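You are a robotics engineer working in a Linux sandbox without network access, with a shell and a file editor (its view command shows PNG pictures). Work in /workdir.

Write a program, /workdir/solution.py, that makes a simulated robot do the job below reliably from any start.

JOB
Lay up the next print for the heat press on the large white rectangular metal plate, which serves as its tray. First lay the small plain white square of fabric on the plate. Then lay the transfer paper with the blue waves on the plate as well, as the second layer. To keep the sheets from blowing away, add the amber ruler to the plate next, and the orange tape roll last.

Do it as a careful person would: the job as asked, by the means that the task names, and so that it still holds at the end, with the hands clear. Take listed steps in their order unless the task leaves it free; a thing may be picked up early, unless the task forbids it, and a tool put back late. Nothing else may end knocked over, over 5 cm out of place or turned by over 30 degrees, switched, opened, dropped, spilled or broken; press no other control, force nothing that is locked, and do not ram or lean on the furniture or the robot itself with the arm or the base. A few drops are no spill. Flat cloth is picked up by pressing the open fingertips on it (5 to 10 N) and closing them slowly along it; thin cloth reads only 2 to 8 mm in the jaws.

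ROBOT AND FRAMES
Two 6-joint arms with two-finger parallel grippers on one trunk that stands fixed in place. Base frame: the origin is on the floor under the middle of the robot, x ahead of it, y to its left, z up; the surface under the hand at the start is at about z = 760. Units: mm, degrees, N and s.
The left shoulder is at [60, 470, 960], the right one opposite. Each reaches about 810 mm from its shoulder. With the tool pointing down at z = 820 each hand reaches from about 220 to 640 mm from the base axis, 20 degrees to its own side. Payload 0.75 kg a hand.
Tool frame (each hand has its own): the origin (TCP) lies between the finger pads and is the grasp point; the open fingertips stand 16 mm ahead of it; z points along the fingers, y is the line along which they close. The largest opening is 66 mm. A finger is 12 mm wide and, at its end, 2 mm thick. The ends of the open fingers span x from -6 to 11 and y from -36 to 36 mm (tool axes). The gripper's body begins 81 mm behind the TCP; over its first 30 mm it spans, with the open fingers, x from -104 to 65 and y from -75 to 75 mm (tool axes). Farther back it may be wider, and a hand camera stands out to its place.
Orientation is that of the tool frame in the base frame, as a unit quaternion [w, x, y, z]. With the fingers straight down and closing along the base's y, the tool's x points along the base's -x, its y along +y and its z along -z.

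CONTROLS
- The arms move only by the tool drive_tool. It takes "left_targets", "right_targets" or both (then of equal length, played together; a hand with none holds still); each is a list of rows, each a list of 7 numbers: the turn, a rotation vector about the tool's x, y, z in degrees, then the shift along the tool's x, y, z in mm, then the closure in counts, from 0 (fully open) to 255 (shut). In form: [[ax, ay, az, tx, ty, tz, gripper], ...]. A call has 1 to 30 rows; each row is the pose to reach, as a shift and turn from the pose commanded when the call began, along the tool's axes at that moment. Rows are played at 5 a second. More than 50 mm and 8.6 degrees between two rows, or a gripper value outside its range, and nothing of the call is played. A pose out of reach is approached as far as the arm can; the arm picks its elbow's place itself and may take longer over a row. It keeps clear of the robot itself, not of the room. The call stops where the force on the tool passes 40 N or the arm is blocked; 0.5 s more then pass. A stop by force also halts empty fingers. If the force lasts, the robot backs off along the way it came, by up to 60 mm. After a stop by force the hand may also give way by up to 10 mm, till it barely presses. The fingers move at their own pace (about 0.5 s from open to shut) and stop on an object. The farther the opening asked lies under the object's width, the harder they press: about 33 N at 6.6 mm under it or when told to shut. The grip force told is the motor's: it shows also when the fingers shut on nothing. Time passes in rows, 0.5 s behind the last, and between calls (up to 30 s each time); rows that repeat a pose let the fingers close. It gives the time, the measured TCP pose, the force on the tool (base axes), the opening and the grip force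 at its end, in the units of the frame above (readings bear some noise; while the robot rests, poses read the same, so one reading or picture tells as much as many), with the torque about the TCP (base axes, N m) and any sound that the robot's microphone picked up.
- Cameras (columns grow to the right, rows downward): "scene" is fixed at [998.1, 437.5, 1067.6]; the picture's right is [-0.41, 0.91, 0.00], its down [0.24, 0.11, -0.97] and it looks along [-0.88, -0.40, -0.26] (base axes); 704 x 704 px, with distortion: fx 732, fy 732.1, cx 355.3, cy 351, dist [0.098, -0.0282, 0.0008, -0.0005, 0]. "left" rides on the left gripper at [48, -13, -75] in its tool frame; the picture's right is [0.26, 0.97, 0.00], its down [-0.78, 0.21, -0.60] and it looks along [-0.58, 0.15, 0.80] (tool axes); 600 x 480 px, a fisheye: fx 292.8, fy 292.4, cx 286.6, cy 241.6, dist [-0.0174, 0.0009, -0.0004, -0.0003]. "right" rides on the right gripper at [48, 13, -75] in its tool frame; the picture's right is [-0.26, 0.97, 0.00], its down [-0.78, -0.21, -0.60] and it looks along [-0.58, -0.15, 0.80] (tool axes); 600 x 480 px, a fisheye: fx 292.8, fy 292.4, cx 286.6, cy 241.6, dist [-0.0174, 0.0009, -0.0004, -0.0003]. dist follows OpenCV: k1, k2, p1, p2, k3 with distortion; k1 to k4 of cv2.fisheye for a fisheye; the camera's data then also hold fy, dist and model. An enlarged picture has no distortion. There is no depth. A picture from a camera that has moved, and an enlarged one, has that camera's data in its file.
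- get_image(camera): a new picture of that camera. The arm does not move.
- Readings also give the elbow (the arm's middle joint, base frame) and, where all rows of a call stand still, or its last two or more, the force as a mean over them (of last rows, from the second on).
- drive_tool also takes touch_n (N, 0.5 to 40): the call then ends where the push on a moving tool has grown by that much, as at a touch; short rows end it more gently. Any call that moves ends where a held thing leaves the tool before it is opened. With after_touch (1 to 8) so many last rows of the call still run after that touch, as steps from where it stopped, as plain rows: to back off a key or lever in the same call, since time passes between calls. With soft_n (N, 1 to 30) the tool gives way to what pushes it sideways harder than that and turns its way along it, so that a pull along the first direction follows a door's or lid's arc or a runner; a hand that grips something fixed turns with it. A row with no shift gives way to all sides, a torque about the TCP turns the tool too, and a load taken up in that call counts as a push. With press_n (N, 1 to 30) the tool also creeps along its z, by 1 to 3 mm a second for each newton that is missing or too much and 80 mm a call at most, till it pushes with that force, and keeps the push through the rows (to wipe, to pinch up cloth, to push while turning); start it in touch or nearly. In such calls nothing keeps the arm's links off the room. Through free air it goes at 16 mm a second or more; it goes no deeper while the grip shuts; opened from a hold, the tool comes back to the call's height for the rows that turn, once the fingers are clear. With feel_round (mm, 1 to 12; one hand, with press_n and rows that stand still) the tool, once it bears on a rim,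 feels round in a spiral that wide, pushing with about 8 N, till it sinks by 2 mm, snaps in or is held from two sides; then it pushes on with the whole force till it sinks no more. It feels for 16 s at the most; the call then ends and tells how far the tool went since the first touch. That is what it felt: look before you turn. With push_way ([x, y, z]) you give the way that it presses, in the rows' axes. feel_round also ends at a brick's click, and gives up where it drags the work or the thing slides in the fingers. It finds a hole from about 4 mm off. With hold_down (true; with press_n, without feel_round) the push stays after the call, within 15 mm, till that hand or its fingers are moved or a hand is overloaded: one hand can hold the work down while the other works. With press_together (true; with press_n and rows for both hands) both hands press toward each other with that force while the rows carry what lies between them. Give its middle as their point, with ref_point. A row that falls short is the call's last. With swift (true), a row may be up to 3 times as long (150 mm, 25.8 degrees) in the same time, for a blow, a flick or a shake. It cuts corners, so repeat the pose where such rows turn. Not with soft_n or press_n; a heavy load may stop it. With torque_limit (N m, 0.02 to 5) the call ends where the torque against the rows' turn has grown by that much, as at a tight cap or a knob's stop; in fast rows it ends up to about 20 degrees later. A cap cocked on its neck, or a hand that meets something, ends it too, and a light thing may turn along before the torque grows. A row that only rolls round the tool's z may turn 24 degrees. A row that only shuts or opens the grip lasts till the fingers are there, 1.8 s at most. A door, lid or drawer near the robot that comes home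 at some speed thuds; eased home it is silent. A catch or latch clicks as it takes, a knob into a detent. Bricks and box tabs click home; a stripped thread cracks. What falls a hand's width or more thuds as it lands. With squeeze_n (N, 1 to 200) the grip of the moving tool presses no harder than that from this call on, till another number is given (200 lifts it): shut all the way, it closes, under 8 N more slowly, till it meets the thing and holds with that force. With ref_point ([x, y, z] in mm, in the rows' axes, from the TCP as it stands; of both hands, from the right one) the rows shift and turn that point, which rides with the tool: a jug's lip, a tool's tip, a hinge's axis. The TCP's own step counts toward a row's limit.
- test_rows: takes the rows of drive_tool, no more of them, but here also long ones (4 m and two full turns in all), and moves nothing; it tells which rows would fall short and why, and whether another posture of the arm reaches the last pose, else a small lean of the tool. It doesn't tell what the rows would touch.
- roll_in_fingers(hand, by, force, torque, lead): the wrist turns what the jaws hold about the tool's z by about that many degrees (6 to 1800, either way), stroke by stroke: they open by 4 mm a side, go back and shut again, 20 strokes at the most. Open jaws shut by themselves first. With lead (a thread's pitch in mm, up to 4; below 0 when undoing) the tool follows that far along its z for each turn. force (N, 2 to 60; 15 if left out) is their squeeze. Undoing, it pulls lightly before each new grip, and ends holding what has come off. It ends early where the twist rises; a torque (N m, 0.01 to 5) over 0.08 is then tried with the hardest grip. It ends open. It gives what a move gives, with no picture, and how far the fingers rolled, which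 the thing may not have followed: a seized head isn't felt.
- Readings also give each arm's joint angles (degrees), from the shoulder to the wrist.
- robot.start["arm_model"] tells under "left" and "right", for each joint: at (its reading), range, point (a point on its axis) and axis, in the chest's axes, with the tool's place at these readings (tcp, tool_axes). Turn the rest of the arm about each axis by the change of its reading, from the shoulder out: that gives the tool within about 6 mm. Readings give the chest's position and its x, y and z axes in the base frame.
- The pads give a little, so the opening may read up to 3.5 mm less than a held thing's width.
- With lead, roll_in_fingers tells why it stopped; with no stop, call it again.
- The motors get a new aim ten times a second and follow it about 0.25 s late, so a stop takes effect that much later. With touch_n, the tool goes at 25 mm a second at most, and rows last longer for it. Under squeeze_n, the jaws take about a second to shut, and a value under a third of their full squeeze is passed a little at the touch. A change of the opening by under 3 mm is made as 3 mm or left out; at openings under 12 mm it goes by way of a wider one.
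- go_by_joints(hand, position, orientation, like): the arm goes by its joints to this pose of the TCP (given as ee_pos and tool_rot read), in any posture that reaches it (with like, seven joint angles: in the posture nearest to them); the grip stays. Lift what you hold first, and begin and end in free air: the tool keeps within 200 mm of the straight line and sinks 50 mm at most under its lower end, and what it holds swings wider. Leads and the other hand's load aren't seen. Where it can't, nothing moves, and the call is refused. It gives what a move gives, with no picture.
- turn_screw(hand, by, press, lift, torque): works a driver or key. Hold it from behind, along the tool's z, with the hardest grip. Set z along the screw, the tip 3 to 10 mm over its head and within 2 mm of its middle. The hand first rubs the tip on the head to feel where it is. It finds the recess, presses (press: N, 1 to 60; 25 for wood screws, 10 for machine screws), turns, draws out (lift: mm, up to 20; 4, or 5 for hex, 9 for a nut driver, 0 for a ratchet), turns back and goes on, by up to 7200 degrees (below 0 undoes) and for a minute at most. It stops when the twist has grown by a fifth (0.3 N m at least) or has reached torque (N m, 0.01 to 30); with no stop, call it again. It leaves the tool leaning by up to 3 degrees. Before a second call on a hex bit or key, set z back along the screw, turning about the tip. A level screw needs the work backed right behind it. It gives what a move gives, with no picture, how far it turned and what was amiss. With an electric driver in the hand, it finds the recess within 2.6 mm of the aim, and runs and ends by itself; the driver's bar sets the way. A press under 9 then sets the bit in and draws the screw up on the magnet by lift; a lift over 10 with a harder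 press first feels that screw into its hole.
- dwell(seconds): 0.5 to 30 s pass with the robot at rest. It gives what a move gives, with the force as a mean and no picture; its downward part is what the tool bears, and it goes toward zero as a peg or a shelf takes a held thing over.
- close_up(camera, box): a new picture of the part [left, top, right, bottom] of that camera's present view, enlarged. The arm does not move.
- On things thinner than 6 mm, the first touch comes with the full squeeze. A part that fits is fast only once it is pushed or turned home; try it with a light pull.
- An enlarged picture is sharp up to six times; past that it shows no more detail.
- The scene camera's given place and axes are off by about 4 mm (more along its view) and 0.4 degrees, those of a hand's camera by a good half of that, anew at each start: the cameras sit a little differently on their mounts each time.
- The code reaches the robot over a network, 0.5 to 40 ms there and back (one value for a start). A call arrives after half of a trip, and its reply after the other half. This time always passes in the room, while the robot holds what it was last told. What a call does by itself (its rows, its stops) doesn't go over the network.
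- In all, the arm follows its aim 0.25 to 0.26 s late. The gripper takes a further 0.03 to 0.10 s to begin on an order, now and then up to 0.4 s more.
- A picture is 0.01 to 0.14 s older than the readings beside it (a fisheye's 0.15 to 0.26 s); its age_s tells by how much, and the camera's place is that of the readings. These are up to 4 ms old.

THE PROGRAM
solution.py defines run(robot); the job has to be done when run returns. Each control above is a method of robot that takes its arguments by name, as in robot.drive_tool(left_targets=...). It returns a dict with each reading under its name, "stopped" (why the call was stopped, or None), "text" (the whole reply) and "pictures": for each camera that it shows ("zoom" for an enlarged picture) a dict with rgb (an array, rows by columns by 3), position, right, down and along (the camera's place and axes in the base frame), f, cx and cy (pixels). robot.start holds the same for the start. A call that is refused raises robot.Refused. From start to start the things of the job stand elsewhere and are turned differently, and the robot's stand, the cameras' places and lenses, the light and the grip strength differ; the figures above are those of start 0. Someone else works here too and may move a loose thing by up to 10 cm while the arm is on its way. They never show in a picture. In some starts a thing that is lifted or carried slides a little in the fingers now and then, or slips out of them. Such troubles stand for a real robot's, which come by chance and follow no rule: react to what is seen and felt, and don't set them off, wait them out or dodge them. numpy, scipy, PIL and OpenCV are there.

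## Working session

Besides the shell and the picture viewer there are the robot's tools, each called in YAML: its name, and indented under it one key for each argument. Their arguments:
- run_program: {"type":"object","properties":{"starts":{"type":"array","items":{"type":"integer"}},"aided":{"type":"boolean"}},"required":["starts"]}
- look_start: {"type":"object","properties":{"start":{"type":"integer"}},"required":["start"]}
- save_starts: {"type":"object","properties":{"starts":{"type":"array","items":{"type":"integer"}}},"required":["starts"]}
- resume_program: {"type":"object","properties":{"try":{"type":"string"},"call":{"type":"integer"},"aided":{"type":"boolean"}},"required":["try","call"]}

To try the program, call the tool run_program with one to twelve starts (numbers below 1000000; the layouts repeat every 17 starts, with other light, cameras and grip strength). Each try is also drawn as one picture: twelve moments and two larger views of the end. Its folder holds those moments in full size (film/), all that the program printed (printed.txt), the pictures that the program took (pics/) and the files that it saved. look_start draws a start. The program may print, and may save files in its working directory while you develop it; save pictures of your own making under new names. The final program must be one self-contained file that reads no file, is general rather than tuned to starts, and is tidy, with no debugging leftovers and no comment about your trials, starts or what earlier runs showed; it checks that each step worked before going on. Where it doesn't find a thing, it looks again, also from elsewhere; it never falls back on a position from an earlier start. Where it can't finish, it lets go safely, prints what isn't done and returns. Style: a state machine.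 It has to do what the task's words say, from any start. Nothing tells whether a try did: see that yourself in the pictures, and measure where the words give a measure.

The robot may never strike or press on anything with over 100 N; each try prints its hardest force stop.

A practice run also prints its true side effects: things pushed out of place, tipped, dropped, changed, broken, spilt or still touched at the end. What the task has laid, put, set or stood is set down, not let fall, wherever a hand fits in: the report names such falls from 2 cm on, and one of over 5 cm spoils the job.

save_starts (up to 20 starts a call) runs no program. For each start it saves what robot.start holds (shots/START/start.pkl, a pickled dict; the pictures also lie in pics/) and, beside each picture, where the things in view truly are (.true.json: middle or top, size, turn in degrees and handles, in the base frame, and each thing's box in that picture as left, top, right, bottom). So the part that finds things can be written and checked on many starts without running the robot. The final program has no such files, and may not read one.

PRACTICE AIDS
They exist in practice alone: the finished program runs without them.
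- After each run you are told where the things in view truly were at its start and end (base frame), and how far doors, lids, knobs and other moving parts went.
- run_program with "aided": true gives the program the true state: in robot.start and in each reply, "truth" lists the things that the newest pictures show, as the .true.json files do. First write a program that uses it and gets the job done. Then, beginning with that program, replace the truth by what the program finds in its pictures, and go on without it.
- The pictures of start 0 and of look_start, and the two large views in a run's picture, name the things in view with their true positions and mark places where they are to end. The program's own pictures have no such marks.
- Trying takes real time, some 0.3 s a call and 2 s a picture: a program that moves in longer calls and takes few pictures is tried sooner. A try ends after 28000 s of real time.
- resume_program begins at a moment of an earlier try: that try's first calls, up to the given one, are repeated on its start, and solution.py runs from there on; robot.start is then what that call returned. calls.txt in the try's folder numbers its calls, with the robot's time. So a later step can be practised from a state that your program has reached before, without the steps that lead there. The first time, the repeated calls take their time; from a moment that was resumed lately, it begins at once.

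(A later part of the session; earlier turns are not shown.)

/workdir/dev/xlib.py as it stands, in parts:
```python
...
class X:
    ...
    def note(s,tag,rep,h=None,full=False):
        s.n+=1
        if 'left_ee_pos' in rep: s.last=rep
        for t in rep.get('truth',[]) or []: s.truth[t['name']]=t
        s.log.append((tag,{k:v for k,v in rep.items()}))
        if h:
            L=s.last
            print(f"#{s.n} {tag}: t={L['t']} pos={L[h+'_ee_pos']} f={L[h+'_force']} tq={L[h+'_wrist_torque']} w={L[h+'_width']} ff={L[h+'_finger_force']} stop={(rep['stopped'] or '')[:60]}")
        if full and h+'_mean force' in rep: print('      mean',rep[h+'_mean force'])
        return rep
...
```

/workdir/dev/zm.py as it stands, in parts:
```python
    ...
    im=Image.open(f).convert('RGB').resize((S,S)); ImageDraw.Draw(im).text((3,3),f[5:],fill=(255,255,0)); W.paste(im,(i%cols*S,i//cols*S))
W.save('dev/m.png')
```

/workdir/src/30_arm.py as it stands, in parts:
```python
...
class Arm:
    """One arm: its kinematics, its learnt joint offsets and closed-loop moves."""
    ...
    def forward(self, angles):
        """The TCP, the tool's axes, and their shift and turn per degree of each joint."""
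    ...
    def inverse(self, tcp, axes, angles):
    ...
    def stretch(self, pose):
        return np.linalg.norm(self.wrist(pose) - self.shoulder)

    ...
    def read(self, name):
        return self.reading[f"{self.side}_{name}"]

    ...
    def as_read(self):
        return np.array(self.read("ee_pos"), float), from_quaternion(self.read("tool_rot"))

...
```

```bash
cd /workdir; cat > dev/an4.py <<'E'
import sys,pickle
for f in ['src/10_base.py','src/30_arm.py']: exec(open(f).read())
np.set_printoptions(precision=2,suppress=True,linewidth=200,formatter={'float':'{:6.2f}'.format})
class Rb: pass
run=sys.argv[1]
st,_=pickle.load(open(run+'/log.pkl','rb')); rb=Rb(); rb.start=st; rec=pickle.load(open(run+'/moves.pkl','rb'))
A={s:Arm(rb,s) for s in('left','right')}; prev={}
for tag,s,ps,hold,r in rec[int(sys.argv[2]):int(sys.argv[3])]:
    a=A[s]; a.reading=r; q=a.angles; p,R=a.as_read(); mp,mR,_=a.forward(q)
    qc=a.inverse(mp+ps[-1][0]-p,ps[-1][1]@R.T@mR,q)
    print('%-12s'%tag,s[0],'dcmd',qc-prev.get(s,qc),'lag',qc-q,'pos lag',ps[-1][0]-p,np.array(r[s+'_force'])); prev[s]=qc
E
python dev/an4.py runs/009_start2 0 68
```

```text
park         l dcmd [  0.00   0.00   0.00   0.00   0.00   0.00] lag [  0.04  -0.56   0.32  -0.21  -0.20   0.15] pos lag [ -1.01   0.78   1.06] [ 11.60  -4.40   3.20]
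park         r dcmd [  0.00   0.00   0.00   0.00   0.00   0.00] lag [  0.73  -0.59  -0.45  -1.00   0.51   0.96] pos lag [ -0.11   0.22   5.06] [ 12.80   4.60   3.10]
big          r dcmd [ 37.26  31.68 -39.15  -2.21  10.11  37.60] lag [  0.19   0.89  -1.00  -0.20   0.32   0.27] pos lag [  1.71   3.31  -1.51] [ -6.30  -8.90  -2.90]
(0, 0, -30)  r dcmd [  0.03   0.78   4.46   0.02  -5.49   0.25] lag [  0.02   0.87  -0.03  -0.08   0.03   0.22] pos lag [  0.31   0.21  -6.51] [  2.80   3.30   6.40]
(0, 0, -8)   r dcmd [ -0.05   0.33   1.21   0.08  -1.45  -0.05] lag [ -0.02   0.80   0.47  -0.01  -0.32   0.17] pos lag [ -0.39  -0.79  -8.61] [  3.30   3.50   7.10]
(0, 0, 0)    r dcmd [  0.05  -0.09   0.02  -0.18  -0.01   0.06] lag [  0.02   0.71   0.49  -0.09  -0.34   0.23] pos lag [ -0.49  -0.79  -8.01] [  2.10   1.50   6.40]
(0, 0, 6)    r dcmd [ -0.05  -0.21  -0.88   0.04   1.11  -0.09] lag [ -0.03   0.50  -0.39  -0.05   0.27   0.15] pos lag [  0.91   0.51  -1.81] [ -6.00  -7.40  -3.70]
(0, 0, 6)    r dcmd [ -0.06  -0.15  -0.78   0.13   1.07  -0.20] lag [ -0.09   0.25  -0.67   0.08   0.23  -0.06] pos lag [  1.71   1.51   1.59] [ -8.70 -10.60  -6.70]
(0, 0, 6)    r dcmd [  0.07  -0.19  -0.88  -0.07   1.03   0.08] lag [ -0.02   0.06  -0.75   0.01   0.26   0.02] pos lag [  1.61   1.81   3.49] [ -6.60 -10.60  -8.00]
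(0, 0, 6)    r dcmd [ -0.07  -0.21  -0.94   0.09   1.17  -0.09] lag [ -0.09  -0.15  -0.69   0.10   0.34  -0.07] pos lag [  1.31   1.11   4.79] [ -6.80  -9.00  -6.90]
(0, 0, 30)   r dcmd [  0.05  -0.64  -4.90  -0.05   5.47  -0.26] lag [ -0.03  -0.69  -0.29   0.05  -0.09  -0.13] pos lag [  0.51   0.51   6.89] [ -5.00  -4.30  -8.90]
(0, 0, -40)  r dcmd [ -0.03   0.95   6.37  -0.02  -7.28   0.32] lag [ -0.17   0.26   0.58   0.04  -0.38  -0.10] pos lag [  0.21  -1.59  -5.01] [  5.40   5.90   6.10]
(5, 0, 0)    r dcmd [ -0.47   0.65  -0.87  -0.07   0.33  -0.37] lag [ -0.34   0.71  -0.30  -0.03  -0.05  -0.27] pos lag [  3.21  -0.39  -3.91] [-11.30 -11.90  -4.20]
(5, 0, 0)    r dcmd [ -0.44   0.55  -0.91  -0.01   0.26  -0.58] lag [ -0.19   0.66  -0.31  -0.04   0.01  -0.25] pos lag [  2.21   0.21  -3.51] [ -9.00  -8.60  -3.00]
(-5, 0, 0)   r dcmd [  0.50  -0.66   0.96  -0.01  -0.44   0.54] lag [  0.22   0.01   0.45  -0.05  -0.23   0.29] pos lag [ -1.89   0.11  -2.41] [  6.00   6.70   6.30]
(-5, 0, 0)   r dcmd [  0.48  -0.65   0.94   0.05  -0.34   0.47] lag [  0.10  -0.64   0.59   0.00  -0.37   0.16] pos lag [ -1.59  -0.69   1.89] [ 10.20  11.00   4.00]
(0, 5, 0)    r dcmd [  0.38   0.83  -1.23  -0.01   0.57   0.37] lag [  0.08   0.18  -0.64  -0.01   0.20   0.13] pos lag [  0.91   2.11   1.99] [ -4.00  -5.50  -4.50]
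(0, -5, 0)   r dcmd [ -0.46  -0.70   1.13   0.02  -0.41  -0.37] lag [ -0.28  -0.52   0.19   0.02  -0.11  -0.25] pos lag [  1.21  -1.79   2.99] [  9.50  12.20   4.90]
(0, -5, 0)   r dcmd [ -0.32  -0.74   1.04  -0.04  -0.27  -0.43] lag [ -0.20  -1.06   0.12  -0.02  -0.08  -0.28] pos lag [  0.81  -1.49   7.39] [ 11.60  15.70   3.60]
roll 1       r dcmd [ -0.49  -0.42   0.68   0.90  -0.76  -0.57] lag [ -0.08  -1.08   0.31   0.07  -0.24  -0.15] pos lag [ -0.29  -0.95   6.59] [ 12.50  16.40   3.20]
roll -0.5    r dcmd [  0.21   0.22  -0.30  -0.39   0.35   0.36] lag [  0.13  -0.86   0.01  -0.21   0.12   0.21] pos lag [ -0.64  -0.42   6.49] [  5.30   7.60  -1.30]
roll -0.5    r dcmd [  0.22   0.19  -0.26  -0.47   0.34   0.34] lag [  0.35  -0.67  -0.25  -0.38   0.06   0.45] pos lag [ -0.59   1.41   6.39] [  1.60   0.20  -3.30]
roll -0.5    r dcmd [  0.19   0.22  -0.39  -0.29   0.46  -0.01] lag [  0.14  -0.35  -0.64  -0.07   0.52   0.04] pos lag [ -0.03   1.24   5.99] [  3.10   2.80  -2.60]
roll 0.5     r dcmd [ -0.18  -0.27   0.36   0.30  -0.55  -0.19] lag [ -0.04  -0.63  -0.18   0.13  -0.03  -0.15] pos lag [  0.31   0.61   5.69] [ -0.90  -0.70  -5.30]
big          r dcmd [ -6.03  25.05 -25.74   6.06  -5.66 -57.32] lag [ -0.06   0.83  -0.91  -0.21   0.31   0.13] pos lag [  2.45   0.59  -3.10] [-18.10 -16.70  -2.70]
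(0, 0, -30)  r dcmd [ -0.03   1.44   3.39   0.06  -4.83  -0.44] lag [  0.00   0.47   0.57  -0.35  -0.22   0.19] pos lag [ -1.05  -2.61  -7.80] [  4.30   4.70   7.00]
(0, 0, -8)   r dcmd [  0.01   0.58   0.53  -0.01  -1.01  -0.08] lag [  0.01   0.75   0.20  -0.36  -0.13   0.22] pos lag [ -0.45  -1.91  -8.50] [  3.80   5.40   7.30]
(0, 0, 0)    r dcmd [ -0.01   0.03  -0.16   0.22   0.11  -0.03] lag [  0.00   0.68   0.04  -0.24   0.08   0.18] pos lag [ -0.55  -1.61  -7.00] [  2.00   1.80   4.80]
(0, 0, 6)    r dcmd [  0.02  -0.34  -0.50  -0.12   0.77   0.11] lag [  0.02   0.33  -0.46  -0.37   0.35   0.29] pos lag [  0.95  -0.31  -1.00] [-13.00 -11.20  -1.10]
(0, 0, 6)    r dcmd [ -0.00  -0.49  -0.38   0.01   0.83   0.00] lag [  0.02  -0.15  -0.63  -0.26   0.17   0.29] pos lag [  2.25   1.39   4.90] [-10.10  -9.00  -3.30]
(0, 0, 6)    r dcmd [  0.05  -0.29  -0.61  -0.18   0.96   0.15] lag [  0.07  -0.44  -0.74  -0.34   0.24   0.45] pos lag [  2.55   1.99   8.30] [-10.60 -10.80  -5.30]
(0, 0, 6)    r dcmd [ -0.07  -0.22  -0.69   0.13   1.01  -0.10] lag [  0.00  -0.67  -0.64  -0.21   0.34   0.35] pos lag [  2.25   1.39   9.90] [ -9.90  -9.90  -5.00]
(0, 0, 30)   r dcmd [  0.06  -1.30  -3.58  -0.19   4.81   0.54] lag [  0.07  -1.67  -0.82  -0.30   0.35   0.49] pos lag [  2.75   2.29  20.70] [ -2.70  -3.10  -9.10]
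(0, 0, -40)  r dcmd [ -0.01   1.80   4.58   0.16  -6.40  -0.48] lag [  0.06   0.13   0.86  -0.14  -0.44   0.01] pos lag [ -1.95  -1.81  -6.00] [  6.10   4.90   6.20]
(5, 0, 0)    r dcmd [ -0.37   0.75  -1.48   0.07   0.69  -0.37] lag [ -0.21   0.29  -0.22  -0.07   0.15  -0.06] pos lag [  1.75  -1.51  -1.70] [-18.60 -18.10  -2.40]
(5, 0, 0)    r dcmd [ -0.44   0.87  -1.58  -0.03   0.68  -0.25] lag [ -0.15   0.26  -0.10  -0.10  -0.07   0.09] pos lag [  1.55  -1.01  -2.00] [-19.80 -17.60  -2.70]
(-5, 0, 0)   r dcmd [  0.42  -0.86   1.54   0.07  -0.63   0.26] lag [  0.18  -0.60   1.24  -0.03  -0.70   0.35] pos lag [ -2.85  -0.61  -0.70] [ 10.80   9.60   5.00]
(-5, 0, 0)   r dcmd [  0.30  -0.79   1.53  -0.09  -0.70   0.24] lag [  0.18  -1.38   0.47  -0.13  -0.31   0.39] pos lag [ -0.35   1.49  11.10] [ 18.30  16.30   0.60]
(0, 5, 0)    r dcmd [  0.47   0.82  -1.49  -0.10   0.52   0.52] lag [  0.15  -0.57  -0.52  -0.22   0.11   0.41] pos lag [  1.45   2.49   8.40] [-10.60 -11.20  -5.10]
(0, -5, 0)   r dcmd [ -0.42  -0.75   1.46   0.16  -0.51  -0.58] lag [ -0.28  -1.31   0.34  -0.06  -0.20  -0.17] pos lag [  2.85  -1.31  11.10] [ 16.50  17.50   1.40]
(0, -5, 0)   r dcmd [ -0.41  -0.85   1.44   0.03  -0.58  -0.31] lag [ -0.19  -1.76   0.38  -0.03  -0.28   0.02] pos lag [  2.65  -0.11  15.20] [ 19.30  20.10  -1.40]
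roll 1       r dcmd [ -0.39   0.26  -0.52   0.99   0.66  -0.64] lag [ -0.07  -1.40   0.26  -0.14  -0.63   0.08] pos lag [  3.01   1.20  12.50] [ -9.40  -7.60  -7.10]
roll -0.5    r dcmd [  0.17  -0.16   0.31  -0.41  -0.35   0.39] lag [  0.10  -1.56   0.56  -0.45  -0.47   0.46] pos lag [  1.18   0.44  12.20] [ 16.60  16.20  -1.20]
roll -0.5    r dcmd [  0.30  -0.12   0.24  -0.65  -0.27   0.22] lag [  0.30  -1.68   0.80  -0.69  -0.75   0.68] pos lag [  0.35   1.19  12.10] [ 11.50   9.30  -1.60]
roll -0.5    r dcmd [  0.08  -0.10   0.22  -0.47  -0.37   0.32] lag [  0.18  -1.77   0.62  -0.36  -0.21   0.60] pos lag [ -0.18   0.64  13.90] [ 19.30  17.40  -1.20]
roll 0.5     r dcmd [ -0.21   0.13  -0.31   0.54   0.43  -0.33] lag [ -0.03  -1.54   0.21   0.18   0.22  -0.13] pos lag [  0.15   0.59  13.80] [ 15.40  15.00  -2.40]
big          r dcmd [ 17.29   5.92  -8.71 -19.76  -9.12  64.44] lag [  0.16   0.98  -1.40   0.21   0.60   0.01] pos lag [ -0.46   3.42  -2.56] [-12.30 -24.80  -1.90]
(0, 0, -30)  r dcmd [ -0.05   1.90   2.38  -0.77  -4.03   1.37] lag [  0.01   0.68  -0.22   0.24   0.17  -0.12] pos lag [ -0.96  -0.38  -6.36] [ -3.70  -6.70   3.60]
(0, 0, -8)   r dcmd [  0.01   0.61   0.41  -0.23  -0.96   0.44] lag [  0.02   0.69   0.19   0.01  -0.28   0.22] pos lag [ -0.96  -0.88  -8.36] [  1.60   5.30   5.90]
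(0, 0, 0)    r dcmd [  0.03  -0.18   0.28  -0.01  -0.16  -0.06] lag [  0.05   0.51   0.37  -0.00  -0.45   0.17] pos lag [ -1.26  -0.68  -7.36] [  1.20   1.30   5.80]
(0, 0, 6)    r dcmd [ -0.02  -0.45  -0.27   0.16   0.60  -0.34] lag [  0.03   0.06   0.10   0.16  -0.35  -0.17] pos lag [ -0.56   0.92  -0.96] [-10.20 -19.60  -0.40]
(0, 0, 6)    r dcmd [  0.11  -0.38  -0.63   0.14   0.97  -0.16] lag [  0.03  -0.33  -0.23   0.20   0.02  -0.23] pos lag [ -0.06   1.82   4.84] [ -9.70 -19.30  -1.60]
(0, 0, 6)    r dcmd [ -0.01  -0.37  -0.35   0.10   0.75  -0.41] lag [  0.02  -0.70  -0.49   0.20  -0.03  -0.34] pos lag [  0.94   3.42  10.54] [ -5.90 -11.40  -5.00]
(0, 0, 6)    r dcmd [ -0.02  -0.45  -0.37   0.16   0.67  -0.13] lag [ -0.00  -1.15  -0.15   0.25  -0.16  -0.26] pos lag [  0.74   3.02  13.44] [ -7.20 -12.10  -5.00]
(0, 0, 30)   r dcmd [ -0.00  -1.43  -3.04   0.77   4.47  -1.40] lag [ -0.10  -2.29   0.11   0.32  -0.38  -0.36] pos lag [  1.64   3.02  24.24] [ -1.60  -3.50  -9.60]
(0, 0, -40)  r dcmd [ -0.04   2.14   3.71  -0.94  -5.73   1.74] lag [ -0.15  -0.35   2.12  -0.03  -1.21   0.08] pos lag [ -1.46  -4.88  -8.26] [  3.70   7.00   5.60]
(5, 0, 0)    r dcmd [ -0.44   0.64  -1.23   0.23   0.53  -0.50] lag [ -0.49   0.19   0.80   0.21  -0.68  -0.42] pos lag [  2.94  -3.88  -6.46] [ -3.40  -2.80   3.30]
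(5, 0, 0)    r dcmd [ -0.47   0.62  -1.11   0.34   0.41  -0.87] lag [ -0.46   0.21   0.18   0.34  -0.37  -0.58] pos lag [  3.24  -2.18  -3.26] [-14.10 -25.10  -0.70]
(-5, 0, 0)   r dcmd [  0.44  -0.62   1.14  -0.27  -0.49   0.77] lag [ -0.02  -0.41   1.32   0.07  -0.76   0.08] pos lag [ -1.66  -2.18  -3.06] [  5.80  10.60   3.70]
(-5, 0, 0)   r dcmd [  0.49  -0.63   1.25  -0.31  -0.49   0.61] lag [ -0.03  -1.04   1.37   0.06  -0.85  -0.00] pos lag [ -1.06  -1.28   3.64] [  8.80  15.10   3.20]
(0, 5, 0)    r dcmd [  0.21   1.18  -2.26   0.07   1.08  -0.03] lag [ -0.02  -0.07   0.51   0.13  -0.46  -0.03] pos lag [ -0.66  -0.38  -2.06] [-13.40 -26.90  -1.20]
(0, -5, 0)   r dcmd [ -0.24  -1.16   2.19  -0.02  -0.99   0.02] lag [ -0.25  -1.23   1.00   0.11  -0.66  -0.01] pos lag [  1.64  -1.38   7.74] [ 10.40  19.30   1.40]
(0, -5, 0)   r dcmd [ -0.16  -1.08   2.14  -0.12  -1.11   0.03] lag [ -0.21  -2.21   0.84  -0.01  -0.56   0.02] pos lag [  2.64   0.72  19.24] [ 13.50  27.20  -3.20]
roll 1       r dcmd [ -0.34  -0.32   0.63   0.91  -0.79  -0.29] lag [ -0.05  -2.03   0.57   0.00  -0.45   0.13] pos lag [  1.47   2.10  18.83] [ 14.20  26.60  -3.40]
roll -0.5    r dcmd [  0.13   0.16  -0.47  -0.38   0.55   0.16] lag [  0.09  -1.78   0.10   0.23   0.10   0.09] pos lag [ -0.09   2.91  18.24] [ 12.80  21.30  -5.10]
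roll -0.5    r dcmd [  0.15   0.25  -0.34  -0.47   0.50   0.16] lag [  0.23  -1.52  -0.34  -0.24   0.60   0.25] pos lag [ -0.06   3.12  18.04] [ 10.80  19.50  -5.00]
roll -0.5    r dcmd [  0.16   0.13  -0.28  -0.65   0.26   0.22] lag [  0.29  -1.40  -0.22  -0.39   0.06   0.47] pos lag [ -0.02   4.23  16.64] [ -2.10  -6.70  -5.20]
roll 0.5     r dcmd [ -0.21  -0.15   0.37   0.59  -0.38  -0.17] lag [  0.08  -1.55   0.14   0.20  -0.42   0.20] pos lag [  0.24   3.92  16.04] [  3.40   5.20  -3.80]
```

```bash
cd /workdir; cat > dev/an5.py <<'E'
import sys,pickle
for f in ['src/10_base.py','src/30_arm.py']: exec(open(f).read())
np.set_printoptions(precision=2,suppress=True,linewidth=200,formatter={'float':'{:6.2f}'.format})
class Rb: pass
import matplotlib; matplotlib.use('Agg'); import matplotlib.pyplot as plt
fig,ax=plt.subplots(4,6,figsize=(18,11))
for k,run in enumerate(sys.argv[1:]):
    st,_=pickle.load(open(run+'/log.pkl','rb')); rb=Rb(); rb.start=st; rec=pickle.load(open(run+'/moves.pkl','rb'))
    A={s:Arm(rb,s) for s in('left','right')}; D={s:[] for s in A}
    for tag,s,ps,hold,r in rec:
        a=A[s]; a.reading=r; q=a.angles; p,R=a.as_read(); mp,mR,J=a.forward(q)
        qc=a.inverse(mp+ps[-1][0]-p,ps[-1][1]@R.T@mR,q)
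        tau=np.degrees(J[:3].T@np.array(r[s+'_force']))/1000+J[3:].T@np.array(r[s+'_wrist_torque'])
        D[s].append(np.r_[qc-q,tau,a.stretch(a.pose)])
    for s in D:
        d=np.array(D[s]); out=[]
        for j in range(6):
            c=np.polyfit(d[:,6+j],d[:,j],1); out.append('%.2f %+.2f (%.2f/%.2f)'%(c[0],c[1],np.std(d[:,j]-np.polyval(c,d[:,6+j])),d[:,j].std()))
            ax[k,j].scatter(d[:,6+j],d[:,j],c=d[:,12],s=12,marker='o' if s=='left' else 'x',vmin=400,vmax=620)
        print(run[-7:],s[0],' | '.join(out))
plt.tight_layout(); plt.savefig('dev/m.png',dpi=80)
E
python dev/an5.py runs/009_start{0,2,9,15}
```

```text
Traceback (most recent call last):
  File "/workdir/dev/an5.py", line 5, in <module>
    import matplotlib; matplotlib.use('Agg'); import matplotlib.pyplot as plt
    ^^^^^^^^^^^^^^^^^
ModuleNotFoundError: No module named 'matplotlib'
```

```bash
cd /workdir; cat > dev/plot.py <<'E'
import numpy as np,cv2
def scatter(x,y,c=None,size=(300,260),title=''):
    im=np.full((size[1],size[0],3),255,np.uint8); x=np.asarray(x,float); y=np.asarray(y,float)
    x0,x1,y0,y1=x.min(),x.max()+1e-9,y.min(),y.max()+1e-9
    X=lambda v:int(10+(v-x0)/(x1-x0)*(size[0]-20)); Y=lambda v:int(size[1]-20-(v-y0)/(y1-y0)*(size[1]-40))
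    cv2.line(im,(X(0),0),(X(0),size[1]),(200,200,200)); cv2.line(im,(0,Y(0)),(size[0],Y(0)),(200,200,200))
    c=np.zeros(len(x)) if c is None else np.clip(c,0,1)
    for a,b,k in zip(x,y,c): cv2.circle(im,(X(a),Y(b)),2,(int(255*k),60,int(255*(1-k))),-1)
    cv2.putText(im,'%s x %.2f..%.2f y %.2f..%.2f'%(title,x0,x1,y0,y1),(3,12),0,.38,(0,0,0)); cv2.rectangle(im,(0,0),size,(0,0,0))
    return im
def grid(ims,cols,path='dev/m.png'):
    ims=list(ims)+[np.zeros_like(ims[0])]*(-len(ims)%cols)
    cv2.imwrite(path,np.vstack([np.hstack(ims[i:i+cols]) for i in range(0,len(ims),cols)])[...,::-1])
E
python - <<'E'
s=open('/workdir/dev/an5.py').read()
s=s.replace("import matplotlib; matplotlib.use('Agg'); import matplotlib.pyplot as plt\nfig,ax=plt.subplots(4,6,figsize=(18,11))","exec(open('dev/plot.py').read()); ims=[]")
s=s.replace("ax[k,j].scatter(d[:,6+j],d[:,j],c=d[:,12],s=12,marker='o' if s=='left' else 'x',vmin=400,vmax=620)","k<2 and ims.append(scatter(d[:,6+j],d[:,j],(d[:,12]-400)/220,(260,220),s[0]+str(j)))")
s=s.replace("plt.tight_layout(); plt.savefig('dev/m.png',dpi=80)","grid(ims,6)")
open('/workdir/dev/an5.py','w').write(s)
E
python dev/an5.py runs/009_start{0,2,9,15}
```

```text
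_start0 l -0.06 -0.09 (0.14/0.14) | -0.06 -0.43 (0.70/0.72) | -0.10 +0.07 (0.27/0.51) | 0.46 +0.82 (0.19/0.21) | 0.07 -0.22 (0.32/0.37) | -0.74 -0.24 (0.20/0.20)
_start0 r -0.07 +0.06 (0.20/0.21) | -0.09 -0.01 (0.87/0.89) | -0.08 -0.25 (0.28/0.44) | 0.11 -0.17 (0.25/0.25) | 0.04 +0.11 (0.23/0.25) | -1.66 +0.14 (0.32/0.32)
_start2 l -0.15 -0.10 (0.20/0.22) | -0.08 -0.23 (0.65/0.68) | -0.08 +0.14 (0.45/0.56) | -0.08 +0.51 (0.18/0.18) | 0.05 -0.16 (0.38/0.40) | -0.84 -0.23 (0.28/0.28)
_start2 r -0.07 +0.00 (0.18/0.19) | -0.05 -0.42 (0.88/0.89) | -0.09 +0.06 (0.48/0.63) | -0.01 -0.08 (0.25/0.25) | 0.04 -0.10 (0.36/0.38) | -1.39 +0.11 (0.28/0.28)
_start9 l -0.09 -0.04 (0.13/0.15) | -0.05 -0.37 (0.66/0.67) | -0.08 +0.16 (0.26/0.45) | 0.00 +0.42 (0.19/0.19) | 0.04 -0.24 (0.25/0.27) | -0.46 -0.21 (0.20/0.20)
_start9 r -0.08 -0.01 (0.15/0.16) | -0.11 -0.06 (0.84/0.88) | -0.10 -0.20 (0.30/0.53) | -0.01 +0.16 (0.24/0.24) | 0.04 +0.08 (0.28/0.30) | 1.39 -0.10 (0.26/0.27)
start15 l -0.12 -0.08 (0.12/0.14) | -0.07 -0.18 (0.70/0.72) | -0.09 +0.22 (0.43/0.57) | 0.11 +0.18 (0.20/0.20) | 0.06 -0.23 (0.34/0.37) | 1.43 -0.21 (0.26/0.26)
start15 r -0.09 +0.03 (0.15/0.16) | -0.06 -0.26 (0.83/0.85) | -0.09 -0.15 (0.33/0.55) | -0.09 -0.06 (0.20/0.20) | 0.06 +0.02 (0.29/0.34) | -1.11 +0.10 (0.21/0.22)
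```

View /workdir/dev/m.png

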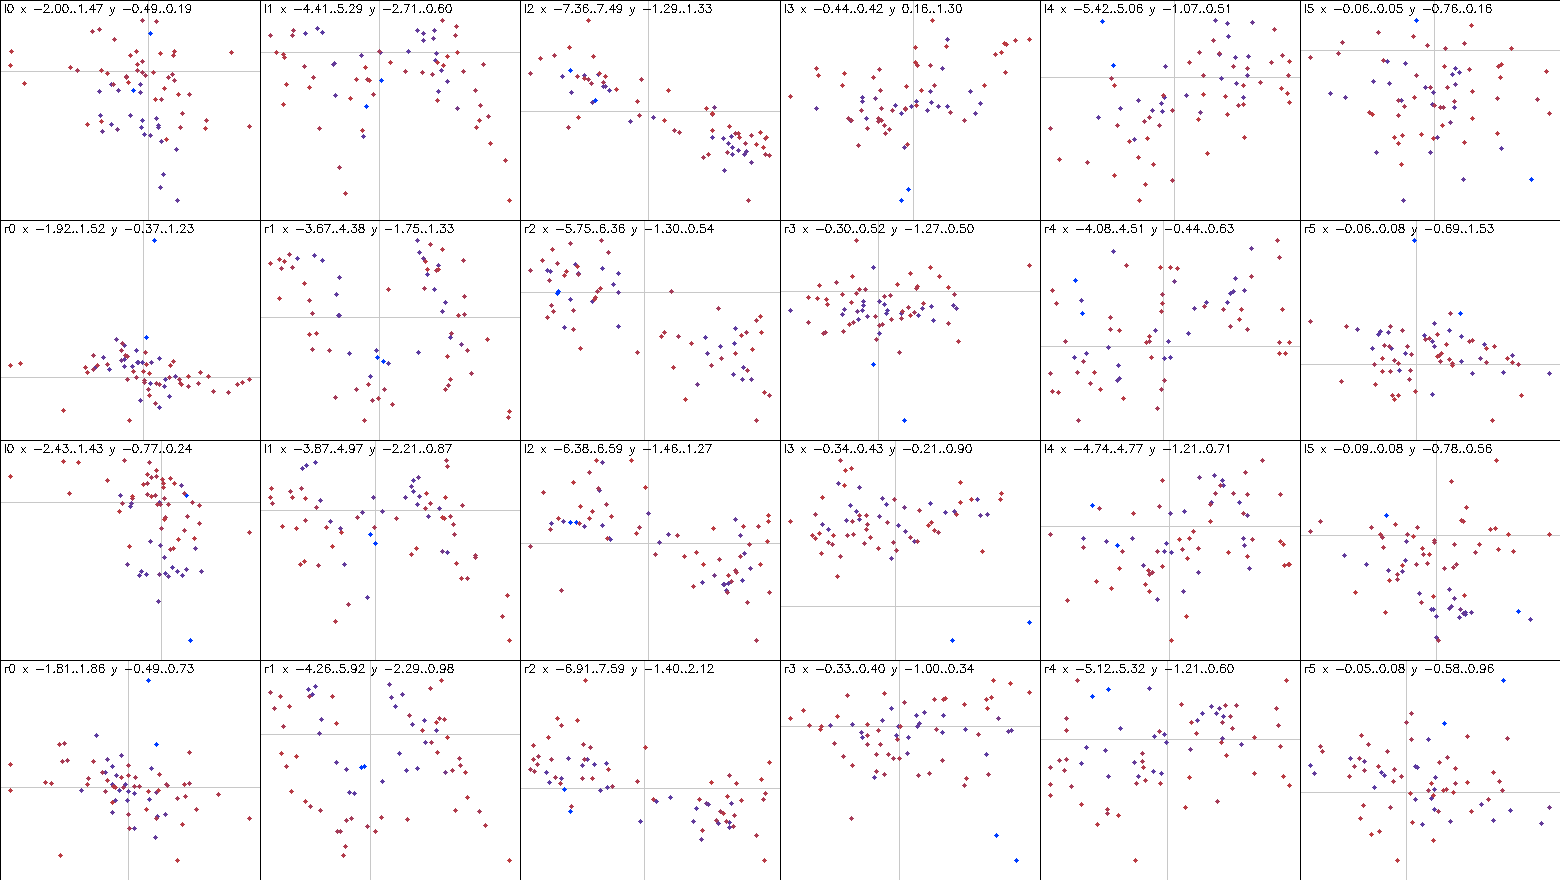

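```bash
cd /workdir; cat > dev/an6.py <<'E'
import sys,pickle
for f in ['src/10_base.py','src/30_arm.py']: exec(open(f).read())
np.set_printoptions(precision=2,suppress=True,linewidth=200,formatter={'float':'{:5.2f}'.format})
class Rb: pass
S=[]
for k,run in enumerate(sys.argv[1:]):
    st,_=pickle.load(open(run+'/log.pkl','rb')); rb=Rb(); rb.start=st; rec=pickle.load(open(run+'/moves.pkl','rb'))
    A={s:Arm(rb,s) for s in('left','right')}; D={s:[] for s in A}
    for tag,s,ps,hold,r in rec:
        a=A[s]; a.reading=r; q=a.angles; p,R=a.as_read(); mp,mR,J=a.forward(q)
        qc=a.inverse(mp+ps[-1][0]-p,ps[-1][1]@R.T@mR,q)
        D[s].append((tag,q,qc,a.stretch(a.pose),np.linalg.norm((p-a.shoulder)[:2])))
    for s in D:
        d=D[s]; S.append(d); o=''
        for i,e in enumerate(d):
            if e[0]=='(0, 0, -8)':
                u=d[i+6]; dn=d[i+7]; o+=' | r%d/%d sh %5.2f %5.2f %5.2f el %5.2f %5.2f %5.2f'%(e[3],e[4],(e[2]-e[1])[1],(u[2]-u[1])[1],(dn[2]-dn[1])[1],(e[2]-e[1])[2],(u[2]-u[1])[2],(dn[2]-dn[1])[2])
        print(run[-7:],s[0],o)
# hysteresis fit on small moves
for j in range(6):
    def res(v):
        out=[]
        for n,d in enumerate(S):
            for a,b in zip(d[1:],d[2:]):
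                if b[0] in('big','park'): continue
                x=(b[4]-550)/100; mid=v[2+n]+v[-1]*x; w=v[0]+v[1]*x
                out.append(np.clip(b[2][j]-a[1][j],mid-w,mid+w)-(b[2]-b[1])[j])
        return np.array(out)
    r=least_squares(res,np.r_[.3,0,np.zeros(len(S)),0]); print(j,'half',r.x[:2],'mid slope %.2f'%r.x[-1],'rms %.2f'%r.fun.std(),r.x[2:-1])
E
python dev/an6.py runs/009_start{0,2,9,15}
```

```text
_start0 l  | r479/441 sh  0.34 -1.03 -0.22 el  0.53  0.05  0.52 | r543/564 sh  0.40 -1.98 -0.25 el  0.41 -0.62 -0.24 | r556/624 sh -0.08 -2.71 -0.59 el  0.80 -0.03  1.33
_start0 r  | r479/440 sh  1.00 -0.46  0.40 el  0.25 -0.94 -0.35 | r543/565 sh  0.85 -1.70  0.07 el  0.54 -0.52 -0.18 | r554/625 sh  1.00 -1.60  0.59 el -0.05 -1.09 -0.57
_start2 l  | r478/439 sh  0.83 -0.69  0.18 el  0.07 -0.49  1.23 | r544/566 sh  0.34 -1.81  0.06 el  0.84 -0.65 -0.71 | r555/625 sh  0.24 -2.21 -0.27 el  0.49 -0.32  1.26
_start2 r  | r479/440 sh  0.80 -0.69  0.26 el  0.47 -0.29  0.58 | r542/565 sh  0.75 -1.67  0.13 el  0.20 -0.82  0.86 | r555/624 sh  0.69 -2.29 -0.35 el  0.19  0.11  2.12
_start9 l  | r480/440 sh  0.36 -1.15 -0.16 el  0.69 -0.47  0.22 | r543/564 sh  0.37 -2.24 -0.33 el  0.43 -0.31  0.53 | r555/625 sh  0.17 -2.44 -0.13 el  0.61 -0.20  0.61
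_start9 r  | r480/441 sh  0.88 -0.50  0.36 el  0.68 -1.26  0.67 | r543/566 sh  0.85 -1.74  0.09 el  0.52 -0.60  0.73 | r554/625 sh  0.95 -1.69  0.55 el  0.04 -0.90  0.02
start15 l  | r480/441 sh  0.51 -0.92 -0.11 el  0.64 -0.55  0.86 | r543/565 sh  0.48 -2.06 -0.46 el  0.80 -0.08  1.02 | r555/625 sh  0.53 -1.92  0.20 el  0.58 -1.01 -0.46
start15 r  | r479/441 sh  0.61 -0.85  0.14 el  0.51 -0.86 -0.03 | r542/564 sh  0.76 -1.77  0.12 el  0.14 -0.36  0.83 | r554/624 sh  0.82 -1.61  0.56 el  0.11 -1.57 -0.16
0 half [ 0.17 -0.01] mid slope 0.05 rms 0.07 [-0.11  0.03 -0.09 -0.02 -0.03 -0.01 -0.10  0.03]
1 half [ 1.20  0.19] mid slope -0.29 rms 0.10 [-0.94 -0.17 -0.73 -0.59 -0.95 -0.31 -0.67 -0.46]
2 half [ 0.50 -0.02] mid slope 0.08 rms 0.28 [ 0.04 -0.30  0.07  0.14  0.14 -0.25  0.11 -0.16]
3 half [ 0.18 -0.02] mid slope 0.06 rms 0.11 [ 0.88 -0.10  0.54 -0.05  0.52  0.24  0.19 -0.04]
4 half [ 0.26 -0.01] mid slope -0.11 rms 0.21 [-0.23  0.08 -0.13 -0.17 -0.25  0.06 -0.22 -0.01]
5 half [ 0.22 -0.00] mid slope 0.05 rms 0.14 [-0.26  0.07 -0.24  0.07 -0.20 -0.12 -0.20  0.09]
```

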